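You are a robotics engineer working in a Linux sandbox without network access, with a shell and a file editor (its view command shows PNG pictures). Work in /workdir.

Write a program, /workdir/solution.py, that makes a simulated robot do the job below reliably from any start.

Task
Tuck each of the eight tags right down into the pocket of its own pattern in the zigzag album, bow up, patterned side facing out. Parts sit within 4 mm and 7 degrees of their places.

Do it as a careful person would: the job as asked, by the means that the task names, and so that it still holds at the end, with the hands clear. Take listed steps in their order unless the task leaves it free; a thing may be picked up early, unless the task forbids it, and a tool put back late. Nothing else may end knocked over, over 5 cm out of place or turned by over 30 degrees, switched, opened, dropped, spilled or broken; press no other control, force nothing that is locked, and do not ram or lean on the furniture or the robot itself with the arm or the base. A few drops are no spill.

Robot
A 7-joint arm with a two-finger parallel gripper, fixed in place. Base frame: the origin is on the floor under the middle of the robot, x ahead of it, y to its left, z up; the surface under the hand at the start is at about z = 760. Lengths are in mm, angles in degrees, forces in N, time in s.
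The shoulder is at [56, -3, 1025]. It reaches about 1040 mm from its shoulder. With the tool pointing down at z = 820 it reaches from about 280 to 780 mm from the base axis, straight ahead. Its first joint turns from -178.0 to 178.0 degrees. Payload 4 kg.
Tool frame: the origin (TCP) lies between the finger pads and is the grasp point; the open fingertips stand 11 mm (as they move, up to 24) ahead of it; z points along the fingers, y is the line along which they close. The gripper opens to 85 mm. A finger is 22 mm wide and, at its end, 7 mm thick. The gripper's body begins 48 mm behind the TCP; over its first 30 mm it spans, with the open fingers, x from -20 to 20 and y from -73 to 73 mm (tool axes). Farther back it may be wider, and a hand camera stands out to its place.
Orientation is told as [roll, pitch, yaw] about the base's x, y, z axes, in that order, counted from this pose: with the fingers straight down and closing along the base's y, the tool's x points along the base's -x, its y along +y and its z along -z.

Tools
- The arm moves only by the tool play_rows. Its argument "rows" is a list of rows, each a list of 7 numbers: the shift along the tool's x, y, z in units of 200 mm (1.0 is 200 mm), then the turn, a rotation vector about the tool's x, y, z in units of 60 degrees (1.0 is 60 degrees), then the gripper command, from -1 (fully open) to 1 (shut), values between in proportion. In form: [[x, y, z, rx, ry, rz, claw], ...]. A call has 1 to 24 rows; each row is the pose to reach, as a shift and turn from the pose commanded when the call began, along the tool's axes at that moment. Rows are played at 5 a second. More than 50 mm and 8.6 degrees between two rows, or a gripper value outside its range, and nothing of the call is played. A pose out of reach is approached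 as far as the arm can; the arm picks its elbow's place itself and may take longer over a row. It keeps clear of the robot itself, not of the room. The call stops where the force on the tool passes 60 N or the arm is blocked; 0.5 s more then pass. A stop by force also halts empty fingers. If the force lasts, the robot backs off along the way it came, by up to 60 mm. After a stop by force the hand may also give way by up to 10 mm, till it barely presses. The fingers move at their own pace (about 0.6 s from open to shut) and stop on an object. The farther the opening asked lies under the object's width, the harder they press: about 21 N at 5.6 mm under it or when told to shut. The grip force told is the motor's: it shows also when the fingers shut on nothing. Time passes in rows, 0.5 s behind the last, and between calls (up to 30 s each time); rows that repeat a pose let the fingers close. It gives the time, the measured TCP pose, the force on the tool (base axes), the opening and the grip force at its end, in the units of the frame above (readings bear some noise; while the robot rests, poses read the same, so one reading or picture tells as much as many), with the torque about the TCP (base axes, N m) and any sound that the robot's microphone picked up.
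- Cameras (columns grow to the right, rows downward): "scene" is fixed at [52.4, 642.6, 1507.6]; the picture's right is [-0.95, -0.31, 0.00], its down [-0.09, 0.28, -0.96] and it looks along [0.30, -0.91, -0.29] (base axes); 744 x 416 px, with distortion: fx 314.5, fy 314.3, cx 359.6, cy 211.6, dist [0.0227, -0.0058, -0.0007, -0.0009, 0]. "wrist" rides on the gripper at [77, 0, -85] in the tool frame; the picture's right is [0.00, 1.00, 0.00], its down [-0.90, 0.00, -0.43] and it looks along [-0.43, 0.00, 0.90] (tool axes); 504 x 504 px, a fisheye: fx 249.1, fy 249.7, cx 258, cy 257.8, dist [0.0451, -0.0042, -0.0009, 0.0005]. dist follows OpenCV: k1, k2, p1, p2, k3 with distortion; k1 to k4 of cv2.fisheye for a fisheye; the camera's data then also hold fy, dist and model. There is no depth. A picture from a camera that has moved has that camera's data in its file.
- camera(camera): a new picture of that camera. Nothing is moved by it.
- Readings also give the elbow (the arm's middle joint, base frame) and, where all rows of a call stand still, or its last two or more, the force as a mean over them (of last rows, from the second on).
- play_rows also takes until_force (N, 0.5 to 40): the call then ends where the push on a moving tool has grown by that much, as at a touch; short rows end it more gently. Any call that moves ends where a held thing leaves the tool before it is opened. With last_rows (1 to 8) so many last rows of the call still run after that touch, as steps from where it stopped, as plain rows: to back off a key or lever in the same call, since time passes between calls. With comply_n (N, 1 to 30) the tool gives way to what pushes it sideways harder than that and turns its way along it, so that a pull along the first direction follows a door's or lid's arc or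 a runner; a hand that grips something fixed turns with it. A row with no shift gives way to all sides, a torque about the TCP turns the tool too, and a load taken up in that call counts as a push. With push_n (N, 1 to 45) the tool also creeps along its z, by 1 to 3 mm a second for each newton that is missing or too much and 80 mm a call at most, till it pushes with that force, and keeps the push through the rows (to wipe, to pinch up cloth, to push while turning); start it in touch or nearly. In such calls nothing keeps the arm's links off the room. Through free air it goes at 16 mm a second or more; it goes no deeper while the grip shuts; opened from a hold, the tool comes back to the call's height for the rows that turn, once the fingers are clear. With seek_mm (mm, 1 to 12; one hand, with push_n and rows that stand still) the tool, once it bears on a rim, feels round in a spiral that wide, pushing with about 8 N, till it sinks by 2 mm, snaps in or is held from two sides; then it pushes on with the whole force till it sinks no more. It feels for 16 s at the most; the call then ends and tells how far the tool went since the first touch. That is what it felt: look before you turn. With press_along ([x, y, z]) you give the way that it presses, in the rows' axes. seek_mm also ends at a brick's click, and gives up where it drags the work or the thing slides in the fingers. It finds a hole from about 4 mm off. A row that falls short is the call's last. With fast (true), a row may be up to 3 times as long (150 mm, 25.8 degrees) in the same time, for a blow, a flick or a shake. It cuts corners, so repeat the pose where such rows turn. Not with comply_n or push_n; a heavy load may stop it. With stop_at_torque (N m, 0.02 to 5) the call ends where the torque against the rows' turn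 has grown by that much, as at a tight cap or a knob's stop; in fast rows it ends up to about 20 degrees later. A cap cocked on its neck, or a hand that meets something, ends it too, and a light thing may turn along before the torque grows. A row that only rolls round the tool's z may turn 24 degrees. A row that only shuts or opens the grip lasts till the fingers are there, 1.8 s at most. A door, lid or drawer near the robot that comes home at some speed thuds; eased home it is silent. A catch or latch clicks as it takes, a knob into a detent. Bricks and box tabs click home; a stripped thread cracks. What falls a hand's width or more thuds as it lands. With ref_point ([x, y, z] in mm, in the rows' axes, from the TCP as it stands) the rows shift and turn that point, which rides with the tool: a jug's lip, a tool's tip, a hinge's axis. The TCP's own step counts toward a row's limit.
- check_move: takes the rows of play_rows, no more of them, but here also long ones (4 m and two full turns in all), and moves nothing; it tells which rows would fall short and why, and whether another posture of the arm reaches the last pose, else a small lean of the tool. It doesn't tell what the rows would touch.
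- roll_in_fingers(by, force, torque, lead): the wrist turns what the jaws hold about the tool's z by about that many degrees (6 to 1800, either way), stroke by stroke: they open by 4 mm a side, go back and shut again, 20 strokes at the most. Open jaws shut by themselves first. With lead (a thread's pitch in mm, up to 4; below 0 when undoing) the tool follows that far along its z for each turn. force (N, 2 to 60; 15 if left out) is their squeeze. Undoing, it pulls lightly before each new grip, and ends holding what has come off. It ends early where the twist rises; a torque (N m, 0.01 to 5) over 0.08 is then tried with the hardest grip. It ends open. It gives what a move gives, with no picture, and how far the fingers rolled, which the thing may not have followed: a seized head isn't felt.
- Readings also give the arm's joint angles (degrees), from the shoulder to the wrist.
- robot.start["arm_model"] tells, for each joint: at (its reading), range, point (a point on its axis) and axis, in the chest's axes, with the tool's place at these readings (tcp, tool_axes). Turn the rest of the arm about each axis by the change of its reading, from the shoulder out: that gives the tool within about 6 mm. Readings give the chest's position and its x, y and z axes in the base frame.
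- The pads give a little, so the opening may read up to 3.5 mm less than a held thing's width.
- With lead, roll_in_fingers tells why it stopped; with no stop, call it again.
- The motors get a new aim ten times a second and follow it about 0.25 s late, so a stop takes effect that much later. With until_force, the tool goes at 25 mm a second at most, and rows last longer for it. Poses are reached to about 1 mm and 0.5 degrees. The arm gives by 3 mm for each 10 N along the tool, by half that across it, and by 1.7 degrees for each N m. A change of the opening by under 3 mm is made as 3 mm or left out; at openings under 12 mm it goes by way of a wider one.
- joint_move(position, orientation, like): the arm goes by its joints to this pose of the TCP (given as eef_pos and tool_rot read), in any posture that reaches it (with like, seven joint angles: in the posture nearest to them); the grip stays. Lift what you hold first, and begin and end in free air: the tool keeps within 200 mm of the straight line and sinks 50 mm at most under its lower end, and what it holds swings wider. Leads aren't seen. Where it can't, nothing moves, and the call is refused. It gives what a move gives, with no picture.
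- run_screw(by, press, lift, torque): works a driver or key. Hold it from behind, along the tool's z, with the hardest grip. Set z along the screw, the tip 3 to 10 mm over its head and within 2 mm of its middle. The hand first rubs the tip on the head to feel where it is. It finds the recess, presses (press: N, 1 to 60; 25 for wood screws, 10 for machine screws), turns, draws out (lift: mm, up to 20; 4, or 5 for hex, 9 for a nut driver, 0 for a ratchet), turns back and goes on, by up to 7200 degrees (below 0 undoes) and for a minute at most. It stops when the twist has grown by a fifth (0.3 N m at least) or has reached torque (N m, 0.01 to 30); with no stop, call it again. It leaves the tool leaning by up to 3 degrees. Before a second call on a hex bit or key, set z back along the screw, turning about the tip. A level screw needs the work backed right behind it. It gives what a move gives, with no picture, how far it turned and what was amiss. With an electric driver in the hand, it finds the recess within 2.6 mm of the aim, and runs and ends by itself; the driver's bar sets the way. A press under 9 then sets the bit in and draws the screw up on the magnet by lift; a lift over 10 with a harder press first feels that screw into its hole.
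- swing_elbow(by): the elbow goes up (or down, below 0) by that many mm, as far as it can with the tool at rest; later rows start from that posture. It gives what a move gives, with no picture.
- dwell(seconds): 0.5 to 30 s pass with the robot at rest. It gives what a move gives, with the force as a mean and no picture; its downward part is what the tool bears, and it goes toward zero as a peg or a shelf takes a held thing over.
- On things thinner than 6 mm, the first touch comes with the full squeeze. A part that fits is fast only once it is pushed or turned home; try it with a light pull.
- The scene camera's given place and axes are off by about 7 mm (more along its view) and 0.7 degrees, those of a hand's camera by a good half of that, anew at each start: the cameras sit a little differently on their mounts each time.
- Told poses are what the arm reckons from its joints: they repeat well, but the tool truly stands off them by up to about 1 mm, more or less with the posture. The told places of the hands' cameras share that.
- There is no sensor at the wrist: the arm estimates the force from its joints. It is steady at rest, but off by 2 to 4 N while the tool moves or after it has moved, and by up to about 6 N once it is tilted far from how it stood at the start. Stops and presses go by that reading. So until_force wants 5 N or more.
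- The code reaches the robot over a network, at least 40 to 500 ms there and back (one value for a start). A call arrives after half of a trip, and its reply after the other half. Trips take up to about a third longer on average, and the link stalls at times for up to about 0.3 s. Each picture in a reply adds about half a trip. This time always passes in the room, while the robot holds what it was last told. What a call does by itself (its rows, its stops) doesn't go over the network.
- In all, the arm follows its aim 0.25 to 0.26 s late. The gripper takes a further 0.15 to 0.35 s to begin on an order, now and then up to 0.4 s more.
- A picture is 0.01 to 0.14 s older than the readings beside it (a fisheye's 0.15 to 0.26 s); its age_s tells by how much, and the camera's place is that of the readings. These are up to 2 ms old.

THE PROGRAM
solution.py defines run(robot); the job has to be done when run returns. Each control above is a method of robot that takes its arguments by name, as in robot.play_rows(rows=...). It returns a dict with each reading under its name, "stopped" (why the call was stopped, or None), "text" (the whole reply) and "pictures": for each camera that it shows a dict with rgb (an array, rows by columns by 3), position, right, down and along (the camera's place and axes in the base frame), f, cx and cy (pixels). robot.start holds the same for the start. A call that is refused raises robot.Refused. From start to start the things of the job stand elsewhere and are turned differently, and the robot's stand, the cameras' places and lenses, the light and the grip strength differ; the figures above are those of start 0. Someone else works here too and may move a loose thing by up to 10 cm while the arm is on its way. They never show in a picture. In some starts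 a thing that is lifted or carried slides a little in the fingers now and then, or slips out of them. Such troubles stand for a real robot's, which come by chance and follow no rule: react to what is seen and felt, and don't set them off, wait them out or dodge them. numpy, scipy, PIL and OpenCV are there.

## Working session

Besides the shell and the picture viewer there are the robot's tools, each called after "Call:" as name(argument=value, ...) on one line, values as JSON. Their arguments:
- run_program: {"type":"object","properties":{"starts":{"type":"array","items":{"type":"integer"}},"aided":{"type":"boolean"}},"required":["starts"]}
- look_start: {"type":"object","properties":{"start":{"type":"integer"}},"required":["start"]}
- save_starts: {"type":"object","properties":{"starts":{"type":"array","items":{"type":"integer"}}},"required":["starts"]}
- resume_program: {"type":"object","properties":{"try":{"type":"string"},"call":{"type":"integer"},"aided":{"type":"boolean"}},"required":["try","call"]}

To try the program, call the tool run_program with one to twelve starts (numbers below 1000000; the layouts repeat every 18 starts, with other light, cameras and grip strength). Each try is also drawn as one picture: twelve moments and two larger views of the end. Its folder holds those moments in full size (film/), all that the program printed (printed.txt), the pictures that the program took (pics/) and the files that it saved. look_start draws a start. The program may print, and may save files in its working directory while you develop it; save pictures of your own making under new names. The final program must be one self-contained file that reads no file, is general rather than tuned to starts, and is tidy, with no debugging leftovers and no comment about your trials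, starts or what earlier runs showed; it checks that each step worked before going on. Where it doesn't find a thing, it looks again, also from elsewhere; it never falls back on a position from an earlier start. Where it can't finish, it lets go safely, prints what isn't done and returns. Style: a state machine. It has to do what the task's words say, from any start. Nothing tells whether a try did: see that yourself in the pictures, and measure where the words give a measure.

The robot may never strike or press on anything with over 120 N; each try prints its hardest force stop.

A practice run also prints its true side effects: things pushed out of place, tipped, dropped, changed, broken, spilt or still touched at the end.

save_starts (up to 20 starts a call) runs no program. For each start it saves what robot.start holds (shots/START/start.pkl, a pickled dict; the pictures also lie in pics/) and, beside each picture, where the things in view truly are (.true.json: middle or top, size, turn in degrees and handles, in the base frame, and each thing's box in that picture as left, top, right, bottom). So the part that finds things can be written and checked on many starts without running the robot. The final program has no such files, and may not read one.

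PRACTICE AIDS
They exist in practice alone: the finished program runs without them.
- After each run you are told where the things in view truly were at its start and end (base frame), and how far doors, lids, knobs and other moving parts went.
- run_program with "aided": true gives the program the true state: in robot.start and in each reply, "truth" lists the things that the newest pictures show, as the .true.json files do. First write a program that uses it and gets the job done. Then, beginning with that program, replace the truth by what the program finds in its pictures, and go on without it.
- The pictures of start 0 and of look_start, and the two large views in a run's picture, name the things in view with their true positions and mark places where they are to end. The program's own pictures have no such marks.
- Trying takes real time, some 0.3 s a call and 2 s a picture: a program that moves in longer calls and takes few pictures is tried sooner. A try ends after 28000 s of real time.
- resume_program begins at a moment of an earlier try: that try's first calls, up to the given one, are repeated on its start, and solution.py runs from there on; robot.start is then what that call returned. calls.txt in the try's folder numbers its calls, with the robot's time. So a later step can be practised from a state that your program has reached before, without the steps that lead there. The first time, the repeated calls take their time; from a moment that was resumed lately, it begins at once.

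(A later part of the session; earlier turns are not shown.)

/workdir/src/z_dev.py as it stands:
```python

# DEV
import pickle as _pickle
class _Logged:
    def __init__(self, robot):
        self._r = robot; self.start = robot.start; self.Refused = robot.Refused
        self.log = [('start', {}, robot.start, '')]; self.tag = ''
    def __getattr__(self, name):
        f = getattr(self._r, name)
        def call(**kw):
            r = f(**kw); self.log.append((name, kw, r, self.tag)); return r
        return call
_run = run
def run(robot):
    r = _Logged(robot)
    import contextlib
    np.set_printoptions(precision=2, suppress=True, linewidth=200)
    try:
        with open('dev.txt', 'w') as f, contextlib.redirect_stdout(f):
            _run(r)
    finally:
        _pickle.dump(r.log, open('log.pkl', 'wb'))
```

Call:
run_program(starts=[2], aided=true)

```text
start 2: the program ran to its end; ended at 405 s after 274 calls; force stops 0; side effects: none; picture: runs/007_start2/film.png
truly, at the start (base frame, mm): teal pocket tag middle [692.0, 0.0, 822.0], turned -137.0 degrees; pink pocket tag middle [613.0, -67.0, 822.0], turned -137.0 degrees; yellow pocket tag middle [764.0, 75.0, 822.0], turned -137.0 degrees; black pocket tag middle [537.0, -138.0, 822.0], turned 43.0 degrees; purple pocket tag middle [730.0, 35.0, 822.0], turned -137.0 degrees; green pocket tag middle [499.0, -174.0, 822.0], turned -137.0 degrees; red pocket tag middle [578.0, -107.0, 822.0], turned -137.0 degrees; blue pocket tag middle [654.0, -36.0, 822.0], turned 43.0 degrees; album cover middle [566.0, -497.0, 822.0], turned to 139.3 degrees (shut 0.0, open 194.0); metal table lamp middle [802.0, -400.0, 1081.0], turned -135.0 degrees; pocket album middle [704.0, -138.0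, 812.0], turned -135.0 degrees; slotted batten middle [633.0, -52.0, 773.0], turned -137.0 degrees; lamp button middle [756.0, -412.0, 789.0], slid to -0.0 (shut 0.0, open 4.0); dotted tag middle [525.0, -641.0, 840.0], turned -135.0 degrees; lamp shade middle [802.0, -400.0, 1289.0], turned to 0.0 degrees (shut 0.0, open 360.0); scrapbook album middle [519.0, -676.0, 822.0], turned -135.0 degrees
truly, at the end (base frame, mm): teal pocket tag middle [843.0, -14.0, 844.0], turned -153.0 degrees; pink pocket tag middle [794.0, -38.0, 844.0], turned -153.0 degrees; yellow pocket tag middle [754.0, -79.0, 844.0], turned -117.0 degrees; black pocket tag middle [729.0, -127.0, 844.0], turned -117.0 degrees; purple pocket tag middle [693.0, -164.0, 844.0], turned -153.0 degrees; green pocket tag middle [645.0, -188.0, 844.0], turned -153.0 degrees; red pocket tag middle [604.0, -228.0, 844.0], turned -117.0 degrees; blue pocket tag middle [579.0, -277.0, 844.0], turned -117.0 degrees; pocket album middle [704.0, -138.0, 812.0], turned -135.0 degrees; slotted batten middle [633.0, -51.0, 773.0], turned -137.0 degrees; metal table lamp middle [802.0, -400.0, 1081.0], turned -135.0 degrees; lamp button middle [756.0, -412.0, 789.0], slid to -0.0 (shut 0.0, open 4.0); album cover middle [566.0, -497.0, 822.0], turned to 139.3 degrees (shut 0.0, open 194.0); lamp shade middle [802.0, -400.0, 1289.0], turned to 0.0 degrees (shut 0.0, open 360.0)
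truly, parts that move: album cover turns from 0 (shut) to 194 (open) degrees: 139.3 at the start, 139.3 to 139.3 on the way, 139.3 at the end; lamp button slides from 0 (shut) to 4 (open) mm: -0 at the start, -0 to -0 on the way, -0 at the end; lamp shade turns from 0 (shut) to 360 (open) degrees: 0 at the start, 0 to 0 on the way, 0 at the end; pink page turns from 0 (shut) to 186 (open) degrees: 10.6 at the start, 10.6 to 10.6 on the way, 10.6 at the end
```

```bash
cd /workdir; ls; ls runs; cat mk.sh; wc -l src/*; cat runs/007_start2/dev.txt | head -100
```

```text
crop.py
explore_lib.py
geo.py
mk.sh
mont.py
pics
runs
shots
solution.py
src
start0
t1.py
t2.py
t3.py
t4.py
t5.py
t6.py
tab.py
v
x11.npy
002_start1
003_start11
004_start11
005_start11
006_start2
006_start8
006_start9
007_start2
#!/bin/bash
# dev build; "final" strips the dev lines
cd /workdir
if [ "$1" = final ]; then cat src/a_base.py src/b_vision.py src/b2_pattern.py src/b3_*.py src/c_arm.py src/d_job.py 2>/dev/null | grep -v '# DEV$' > solution.py
else cat src/a_base.py src/b_vision.py src/b2_pattern.py src/b3_*.py src/c_arm.py src/d_job.py src/z_dev.py 2>/dev/null > solution.py; fi
python3 -c "import solution"
  168 src/a_base.py
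   23 src/b2_pattern.py
  161 src/b_vision.py
  112 src/c_arm.py
  328 src/d_job.py
   21 src/x_collect.py
   22 src/z_dev.py
  835 total
survey 1.0 Frame(origin=array([ 711.12, -136.73,  760.  ]), yaw=np.float64(44.699716220646174))
calibrate [np.float64(1.0), np.float64(1.0), np.float64(1.0), np.float64(1.0), np.float64(1.0), np.float64(0.58)] Frame(origin=array([ 707.51, -140.63,  760.02]), yaw=np.float64(44.792641931907525)) [ 0.57  3.56  6.44 -0.18 -0.07 -0.07]
survey 0.9354838709677419 Frame(origin=array([ 695.55, -137.77,  760.  ]), yaw=np.float64(44.54668887727746))
calibrate [np.float64(0.9), np.float64(0.82), np.float64(0.92), np.float64(0.21), np.float64(0.03), np.float64(0.46)] Frame(origin=array([ 695.57, -143.27,  759.99]), yaw=np.float64(43.64282430734413)) [ 3.16 -1.07  1.52 -0.06 -2.05  0.25]
survey 1.0 Frame(origin=array([ 708.27, -138.49,  760.  ]), yaw=np.float64(44.38508007008979))
calibrate [np.float64(1.0), np.float64(1.0), np.float64(1.0), np.float64(1.0), np.float64(1.0), np.float64(0.92)] Frame(origin=array([ 707.38, -140.64,  760.05]), yaw=np.float64(45.01112704193622)) [ 0.7   3.6   6.22 -0.25 -0.06 -0.27]
read [0.86 1.   0.59 0.83 0.82 0.91 0.85 0.96] Frame(origin=array([634.15, -50.43, 760.  ]), yaw=np.float64(43.040458246577636)) [-3.5 -3.   2.9 -2.5  2.3  3.1  3.3 -2.7]
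match [(0, False, 2), (1, True, 4), (2, False, 1), (3, False, 6), (4, True, 0), (5, False, 7), (6, False, 3), (7, False, 5)] [0.13 0.13 0.08 0.1  0.3  0.18 0.31 0.43]
choose 5 7 Hold(heading=0.0, lean=np.float64(-25.0), foot=array([ 41.42,   0.  , 104.82]))
confirm [1.   0.88 0.84] [0.63] [-0.1  0.1 -0.1  0.   0.5  0.2 -0.1 -0.3  0.1]
confirm [0.71 0.58 0.7 ] [0.63 0.59] [ 0.  -0.3  0.1 -0.2  0.6  0.2 -0.1 -0.3  0.1]
align 1.0 23 [-0.06  0.09 -0.14] [12.3, 57.5, 52.1, 45.9, -59.4, 71.8, -127.5]
enter 0 [-0.5  0.2 -0.6] [-1.1, 0.4, -0.6]
seat [-0.2 -0.  -0.3] [-0.1, 0.7, 3.4] None
choose 3 6 Hold(heading=0.0, lean=np.float64(-15.0), foot=array([ 25.11,   0.  , 108.69]))
confirm [1.   0.88 1.  ] [0.71] [-0.4 -0.1 -0.2 -0.  -0.1 -0.  -0.1  0.   0.8]
confirm [0.87 0.91 0.92] [0.66 0.59] [-0.  -0.1  0.2 -0.  -0.3  0.  -0.1 -0.   0.8]
align 1.0 30 [-0.23  0.98 -0.06] [12.3, 57.3, 54.4, 44.0, -52.8, 80.7, -130.0]
enter 0 [0.4 0.5 0.9] [-1.0, -0.6, 0.7]
seat [ 0.2  0.  -0.5] [-0.8, 0.7, 8.0] None
choose 7 5 Hold(heading=0.0, lean=np.float64(-15.0), foot=array([ 25.11,   0.  , 108.69]))
confirm [1.   0.88] [0.8] [ 0.6  0.5 -0.1 -0.3 -0.1 -0.4  0.3]
confirm [0.93 0.91] [0.8  0.66] [ 0.2  0.1 -0.1 -0.4 -0.2 -0.5 -0.1]
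align 0.8 35 [ 0.17 -0.15  0.05] [3.0, 55.1, 48.0, 45.6, -52.8, 88.1, -87.5]
enter 0 [-0.4  0.  -0.3] [0.7, 0.1, 0.5]
seat [ 0.4 -0.4 -0.3] [1.0, -2.5, 5.8] None
choose 1 4 Hold(heading=0.0, lean=np.float64(-10.0), foot=array([ 16.76,   0.  , 109.53]))
confirm [0.88 0.88 0.94] [0.73] [-1.1 -0.9 -0.1  0.   1.5  0.2  0.8  0.2  0.9]
confirm [0.78 0.6  0.82] [0.73 0.72] [-0.1  0.2  0.2  0.1  1.3 -0.1  0.2 -0.3 -0.4]
align 1.0 30 [ 0.56 -0.98  0.12] [1.9, 54.3, 49.8, 47.5, -48.6, 88.4, -84.5]
enter 0 [-0.4  0.1 -0.9] [-2.5, -0.3, -0.9]
seat [-0.1 -0.4  0.4] [-0.3, 0.9, 5.7] None
choose 6 3 Hold(heading=0.0, lean=np.float64(-5.0), foot=array([  8.37,   0.  , 109.63]))
confirm [0.94] [0.88] [-1.   1.1 -0.2  0.2 -0.5]
confirm [0.93] [0.88 0.59] [ 0.  -0.1  0.1  0.2  0.1]
align 1.0 32 [ 0.28 -0.55 -0.09] [8.1, 53.4, 59.4, 55.4, -46.7, 85.5, -115.7]
enter 0 [-0.6  0.6  0. ] [-1.5, 2.2, 0.3]
seat [-0.5 -0.4  0.2] [-1.5, 0.7, 7.6] None
choose 0 2 Hold(heading=0.0, lean=np.float64(0.0), foot=array([  0.,   0., 109.]))
confirm [0.88] [0.77] [ 1.5 -1.5 -0.1  0.1  1.1]
confirm [0.9] [0.77 0.73] [ 0.1 -0.2 -0.  -0.  -0.2]
align 1.0 23 [-0.26  0.04 -0.02] [10.0, 52.3, 63.6, 61.5, -43.8, 86.2, -111.4]
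enter 0 [-0.7  0.2 -0.2] [-0.7, 1.0, 0.6]
seat [-0.1  0.1  0.2] [-0.8, -0.8, 0.4] stopped in row 6: the force on the tool changed by as much as was asked; the commanded pose now lies on the row's line, as far along as the tool got
choose 2 1 Hold(heading=0.0, lean=np.float64(0.0), foot=array([  0.,   0., 109.]))
confirm [0.78] [0.82] [-0.2  1.   0.1  0.   0.4]
confirm [0.78] [0.76 0.59] [ 1.2 -0.   0.3 -1.3 -0.2]
align 1.0 15 [ 0.06 -0.69 -0.07] [4.0, 45.0, 55.0, 70.8, -36.7, 78.6, -69.3]
enter 0 [ 0.  -0.  -0.1] [-1.8, 1.0, 0.6]
seat [ 0.6  0.6 -0.8] [-1.0, 0.7, 7.4] None
choose 4 0 Hold(heading=0.0, lean=np.float64(0.0), foot=array([  0.,   0., 109.]))
confirm [0.88] [0.89] [-1.1  0.  -0.2 -0.   1.2]
confirm [0.72] [0.92 0.54] [ 0.5  0.1  0.  -0.8 -1.1]
align 0.88 7 [ 0.01 -0.09  0.01] [-2.8, 43.9, 51.8, 70.8, -34.8, 77.8, -65.2]
enter 0 [-0.7  0.2  0.6] [-2.9, 1.2, -0.6]
seat [ 0.3 -0.5 -0.2] [-0.6, 0.7, 7.5] None
```

```bash
cd /workdir; cat src/a_base.py src/b_vision.py src/b2_pattern.py
```

```text
"""Tuck eight tags from a slotted batten into the pockets of their patterns in a zigzag album.

The album, the batten and the tags are found by fitting their outlines to pictures of the wrist
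camera, whose mount is calibrated on the album. Lengths are in mm, angles in degrees.
"""
from dataclasses import dataclass, field, replace

import cv2
import numpy as np
from scipy.ndimage import gaussian_filter, gaussian_filter1d, map_coordinates
from scipy.optimize import least_squares, linear_sum_assignment
from scipy.spatial.transform import Rotation

# The things. Heights count from the table top.
TABLE_Z = 760.0
PANEL_WIDTH, PANEL_FOLD, PANEL_THICK, PANEL_TOP = 112.0, 18.0, 2.5, 104.0
POCKET_OFFSET, POCKET_FRONT, POCKET_MOUTH, POCKET_FLOOR = 27.0, 4.8, 80.0, 28.0
POCKET_MIDDLE = 2.5  # from the middle plane of the panel to that of the slit
BATTEN_LENGTH, BATTEN_WIDTH, BATTEN_TOP = 430.0, 50.0, 26.0
SLOT_PITCH, SLOT_FLOOR = 52.0, 6.0
TAG_WIDTH, TAG_HEIGHT, TAG_THICK, TAG_CHAMFER, BOW_HEIGHT = 42.0, 106.0, 1.6, 9.0, 7.0
COUNT = 8

# The hand, in the tool frame.
CAMERA_AT = np.array([77.0, 0.0, -85.0])
CAMERA_TILT = 25.5
FINGER_TIP = 24.0
FULL_OPENING = 85.0

X, Y, UP = np.eye(3)
TOOL_DOWN = np.diag([-1.0, 1.0, -1.0])
BRIGHT, WOOD = 0, 1


# ---------------------------------------------------------------- geometry

def turn(axis, degrees):
    return Rotation.from_rotvec(np.radians(degrees) * np.asarray(axis, float)).as_matrix()


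def bearing(vector):
    return float(np.degrees(np.arctan2(vector[1], vector[0])))


@dataclass(frozen=True)
class Frame:
    """An upright frame: x along a thing, y out of its front, z up."""
    origin: np.ndarray
    yaw: float

    @property
    def axes(self):
        return turn(UP, self.yaw)

    def at(self, along=0.0, out=0.0, up=0.0):
        return self.origin + self.axes @ np.array([along, out, up])

    def child(self, along=0.0, out=0.0, up=0.0, yaw=0.0):
        return Frame(self.at(along, out, up), self.yaw + yaw)

    def local(self, point):
        return (point - self.origin) @ self.axes


@dataclass(frozen=True)
class Pose:
    """A tool pose. The hand leans in the plane of its pads and rolls across it."""
    pos: np.ndarray
    heading: float
    lean: float = 0.0
    roll: float = 0.0

    @property
    def axes(self):
        return turn(UP, self.heading) @ TOOL_DOWN @ turn(X, self.roll) @ turn(Y, self.lean)

    def shifted(self, by):
        return replace(self, pos=self.pos + by)

    def towards(self, other, share):
        mix = lambda a, b: a + (b - a) * share
        return Pose(mix(self.pos, other.pos), mix(self.heading, other.heading),
                    mix(self.lean, other.lean), mix(self.roll, other.roll))


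def pose_with(tool_point, at, heading, lean=0.0, roll=0.0):
    """The pose that brings a point of the tool to a place, the heading within the wrist's turn."""
    heading = bearing(at) + (heading - bearing(at)) % 360.0
    pose = Pose(np.asarray(at, float), heading, lean, roll)
    return pose.shifted(-pose.axes @ tool_point)


def panel_frame(album, panel):
    along = (panel - 1.5) * PANEL_WIDTH * np.cos(np.radians(PANEL_FOLD))
    return album.child(along, yaw=PANEL_FOLD * (-1) ** panel)


def pocket_frame(album, pocket):
    return panel_frame(album, pocket // 2).child(POCKET_OFFSET * (1 if pocket % 2 else -1))


def slot_frame(batten, slot):
    return batten.child((slot - (COUNT - 1) / 2) * SLOT_PITCH)


@dataclass
class Edges:
    """Points on a thing's edges, with the normals of the two faces that meet there."""
    points: np.ndarray
    side: np.ndarray
    face: np.ndarray
    channel: np.ndarray

    @staticmethod
    def line(start, end, count, side, face, channel=BRIGHT):
        tile = lambda v: np.tile(np.asarray(v, float), (count, 1))
        return Edges(np.linspace(start, end, count), tile(side), tile(face), np.full(count, channel))

    @staticmethod
    def join(parts):
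        return Edges(*(np.concatenate([getattr(part, name) for part in parts])
                       for name in ("points", "side", "face", "channel")))

    def placed(self, origin, axes):
        return Edges(origin + self.points @ axes.T, self.side @ axes.T, self.face @ axes.T,
                     self.channel)


def album_edges():
    """The top edges of the four panels."""
    half = PANEL_WIDTH / 2 - 7
    panel = Edges.join([Edges.line((-half, s * PANEL_THICK / 2, PANEL_TOP),
                                   (half, s * PANEL_THICK / 2, PANEL_TOP), 16, s * Y, UP)
                        for s in (1, -1)])
    frames = [panel_frame(Frame(np.zeros(3), 0.0), i) for i in range(COUNT // 2)]
    return Edges.join([panel.placed(frame.origin, frame.axes) for frame in frames])


def batten_edges():
    """The top and bottom edges of the batten."""
    a, b = BATTEN_LENGTH / 2, BATTEN_WIDTH / 2
    parts = []
    for s in (1, -1):
        for z, face in ((BATTEN_TOP, UP), (0.0, -UP)):
            parts.append(Edges.line((8 - a, s * b, z), (a - 8, s * b, z), 30, s * Y, face, WOOD))
            parts.append(Edges.line((s * a, 6 - b, z), (s * a, b - 6, z), 5, s * X, face, WOOD))
    return Edges.join(parts)


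def tag_edges(lowest):
    """The outline of a tag from the height `lowest` up, counted from the middle of its foot."""
    w, h, c = TAG_WIDTH / 2, TAG_HEIGHT, TAG_CHAMFER
    parts = []
    for f in (1, -1):
        y = f * TAG_THICK / 2
        for s in (1, -1):
            slant = (s * X + UP) / np.sqrt(2)
            parts += [Edges.line((s * w, y, lowest), (s * w, y, h - c - 3), 10, s * X, f * Y),
                      Edges.line((s * (w - 2), y, h - c + 2), (s * (w - c + 2), y, h - 2), 4, slant, f * Y),
                      Edges.line((s * 5, y, h), (s * (w - c - 2), y, h), 2, UP, f * Y)]
    return Edges.join(parts)


ALBUM_EDGES = album_edges()
BATTEN_EDGES = batten_edges()
STANDING_TAG_EDGES = tag_edges(BATTEN_TOP - SLOT_FLOOR + 12)
TUCKED_TAG_EDGES = tag_edges(PANEL_TOP - POCKET_FLOOR + 8)


# ---------------------------------------------------------------- seeing

class View:
    """A picture of the wrist camera. `mount` is the camera's shift and turn from its told place."""

    def __init__(self, picture, opening):
        self.lens = {key: picture[key] for key in ("f", "fy", "cx", "cy", "dist")}
        self.told_at = np.asarray(picture["position"], float)
        told = np.array([picture["right"], picture["down"], picture["along"]], float).T
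        self.told_axes = Rotation.from_matrix(told).as_matrix()
        self.tool_axes = self.told_axes @ (turn(Y, -CAMERA_TILT) @ turn(UP, 90)).T
        self.tool_at = self.told_at - self.tool_axes @ CAMERA_AT
        self.opening = opening
        self.rgb = np.asarray(picture["rgb"], np.float32)
        red, green, blue = np.moveaxis(self.rgb, 2, 0)
        gain = 55.0 / max(float(np.median(green[60:280, 80:420])), 10.0)
        self.channels = (gaussian_filter(gain * (red + 2 * green + 2 * blue) / 5, 0.5),
                         gaussian_filter(60 * np.log(red + 4) - 45 * np.log(green + 4), 0.9) * 4)

    def eye(self, mount):
        return self.told_at + self.told_axes @ mount[:3]

    def project(self, points, mount):
        axes = self.told_axes @ turn(mount[3:], 1.0)
        ray = (points - self.eye(mount)) @ axes
        radius = np.hypot(ray[..., 0], ray[..., 1]) + 1e-9
        angle = np.arctan2(radius, ray[..., 2])
        scale = angle * np.polyval([*self.lens["dist"][3::-1], 1.0], angle ** 2) / radius
        return np.stack([self.lens["cx"] + self.lens["f"] * scale * ray[..., 0],
                         self.lens["cy"] + self.lens["fy"] * scale * ray[..., 1]], -1)

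    def shows(self, points, mount):
        """Which points lie within the picture and are not behind the gripper."""
        pixels = self.project(points, mount)
        size = np.array(self.rgb.shape[1::-1])
        inside = ((pixels > 6) & (pixels < size - 7)).all(-1)
        inside &= np.linalg.norm(pixels - size / 2, axis=-1) < 0.53 * size[0]
        eye = (self.eye(mount) - self.tool_at) @ self.tool_axes
        ray = (points - self.tool_at) @ self.tool_axes - eye
        crossing = eye + ray * ((eye[0] - 12.0) / np.maximum(-ray[..., :1], 1e-6))
        behind_fingers = ((crossing[..., 2] < FINGER_TIP + 8)
                          & (np.abs(crossing[..., 1]) < self.opening / 2 + 22))
        return inside & ~behind_fingers & (crossing[..., 2] > 0)

    def sample(self, image, points, mount):
        pixels = self.project(points, mount).astype(np.float32)
        return cv2.remap(image, pixels[..., 0], pixels[..., 1], cv2.INTER_LINEAR,
                         borderMode=cv2.BORDER_REPLICATE)

    def trace(self, edges, mount, reach):
        """Look across each visible silhouette point for the step from the thing to its ground.

        Returns which points were tried, where the steps are, their normals and their heights.
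        """
        to_eye = self.eye(mount) - edges.points
        outline = (to_eye * edges.side).sum(1) * (to_eye * edges.face).sum(1) < 0
        tried = np.flatnonzero(outline & self.shows(edges.points, mount))
        points, side, face = edges.points[tried], edges.side[tried], edges.face[tried]
        pixels = self.project(points, mount)
        along = self.project(points + np.cross(side, face), mount) - pixels
        normal = along[:, ::-1] * (-1, 1) / (np.linalg.norm(along, axis=1, keepdims=True) + 1e-9)
        outward = self.project(points + side + face, mount) - pixels
        normal *= np.sign((outward * normal).sum(1, keepdims=True))
        offsets = np.arange(-reach - 1.5, reach + 1.51, 0.25)
        path = pixels[:, None] + offsets[:, None] * normal[:, None]
        profile = np.zeros(path.shape[:2])
        for channel, image in enumerate(self.channels):
            rows = edges.channel[tried] == channel
            for slide in (-1.0, 0.0, 1.0):
                line = path[rows] + slide * (normal[rows, ::-1] * (-1, 1))[:, None]
                profile[rows] += map_coordinates(image, [line[..., 1], line[..., 0]], order=1,
                                                 mode="nearest") / 3
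        step = -4 * gaussian_filter1d(profile, 2.4, axis=1, order=1, mode="nearest")
        best = step[:, 6:-6].argmax(1) + 6
        before, peak, after = (step[np.arange(len(best)), best + k] for k in (-1, 0, 1))
        refine = np.clip(0.5 * (before - after) / (before - 2 * peak + after - 1e-9), -1, 1)
        found = pixels + (offsets[best] + 0.25 * refine)[:, None] * normal
        return tried, found, normal, np.where((peak >= before) & (peak >= after), peak, 0.0)


@dataclass
class Fit:
    values: np.ndarray
    tried: np.ndarray  # per view and edge point: it should be seen
    met: np.ndarray    # per view and edge point: it is seen there

    def support(self, views=slice(None), points=slice(None), fewest=8):
        tried, met = self.tried[views][..., points], self.met[views][..., points]
        return met.sum() / max(tried.sum(), fewest)


def fit_edges(views, model, spread, reaches):
    """Fit the values of `model(values) -> (edges, mount)`, expected within `spread` of zero."""
    spread = np.asarray(spread, float)
    values = np.zeros(len(spread))
    least_step = np.array([6.0, 3.0])
    for reach in reaches:
        edges, mount = model(values)
        tried = np.zeros((len(views), len(edges.points)), bool)
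        traces = []
        for k, view in enumerate(views):
            index, found, normal, step = view.trace(edges, mount, reach)
            tried[k, index] = True
            clear = step > least_step[edges.channel[index]]
            traces.append((index[clear], found[clear], normal[clear]))

        def misses(trial):
            moved, camera = model(trial)
            return [((view.project(moved.points[index], camera) - found) * normal).sum(1)
                    for view, (index, found, normal) in zip(views, traces)]

        scale = max(0.4, reach / 5)

        def residuals(trial):
            miss = np.concatenate(misses(trial)) / scale
            return np.concatenate([np.sign(miss) * np.sqrt(np.log1p(miss ** 2)), trial / spread])

        values = least_squares(residuals, values, x_scale=spread, max_nfev=12).x
    met = np.zeros_like(tried)
    for k, miss in enumerate(misses(values)):
        met[k, traces[k][0][np.abs(miss) < 1.2]] = True
    return Fit(values, tried, met)


def search_table(views, mount, edges, table_z, yaws):
    """The place on the table, within the arm's surroundings, where the edges match best."""
    cell, margin = 3.0, 80
    xs, ys = np.arange(-90.0, 1200.0, cell), np.arange(-840.0, 840.0, cell)
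    plan = np.stack(np.meshgrid(xs, ys), -1)
    upright = np.flatnonzero((np.abs(edges.side[:, 2]) < 0.1) & (edges.face.sum(1) > 0))[::2]
    layers = {}
    for i in upright:
        height = 15.0 * round(edges.points[i, 2] / 15.0) if edges.face[i, 2] == 0 else edges.points[i, 2]
        direction = round(bearing(edges.side[i]))
        layers.setdefault((height, edges.channel[i]), {}).setdefault(direction, []).append(edges.points[i])
    slopes = {}
    for height, channel in layers:
        points = np.dstack([plan, np.full(plan.shape[:2], table_z + height)])
        total = np.zeros((2, *plan.shape[:2]), np.float32)
        for view in views:
            image = gaussian_filter(view.sample(view.channels[channel], points, mount), 1.2)
            slope = np.array(np.gradient(image)[::-1])
            total += view.shows(points, mount) * slope / np.sqrt((slope ** 2).sum(0) + 4.0 ** 2)
        slopes[height, channel] = total
    rows, columns = len(ys) - 2 * margin, len(xs) - 2 * margin
    best = (-np.inf, None)
    for yaw in yaws:
        axes = turn(UP, yaw)
        score = np.zeros((rows, columns), np.float32)
        for key, groups in layers.items():
            for direction, points in groups.items():
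                c, s = np.cos(np.radians(yaw + direction)), np.sin(np.radians(yaw + direction))
                falling = -np.float32(c) * slopes[key][0] - np.float32(s) * slopes[key][1]
                for i, j in np.rint((np.array(points) @ axes.T)[:, :2] / cell).astype(int) + margin:
                    score += falling[j:j + rows, i:i + columns]
        j, i = np.unravel_index(score.argmax(), score.shape)
        if score[j, i] > best[0]:
            best = (score[j, i], Frame(np.array([xs[i + margin], ys[j + margin], table_z]), yaw))
    return best[1]


class Swatch:
    """A patch of paper seen square on, at a pixel to the millimetre."""

    def __init__(self, view, mount, origin, axes, half_width, heights):
        across, up = np.meshgrid(np.arange(-half_width, half_width + 0.1), np.arange(*heights))
        points = origin + across[..., None] * axes[:, 0] + up[..., None] * axes[:, 2]
        self.seen = view.shows(points, mount).mean()
        colour = gaussian_filter(np.log(view.sample(view.rgb, points, mount) + 4), (0.8, 0.8, 0))
        colour -= gaussian_filter(colour, (12, 12, 0))
        self.shade = colour.mean(2)
        self.contrast = float(self.shade.std())
        ink = colour[self.shade < np.quantile(self.shade, 0.3)].mean(0)
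        paper = colour[self.shade > np.quantile(self.shade, 0.85)].mean(0)
        self.hue = (ink - paper) / (np.linalg.norm(ink - paper) + 1e-6)

    def unlikeness(self, other):
        """0 for the same print, towards 1 for another, whatever the light."""
        rows, columns = (np.array(self.shade.shape) - 28) // 2
        middle = self.shade[rows:rows + 28, columns:columns + 28]
        print_match = cv2.matchTemplate(other.shade, middle, cv2.TM_CCOEFF_NORMED).max()
        return 1.0 - float(print_match) + float(np.linalg.norm(self.hue - other.hue))
```

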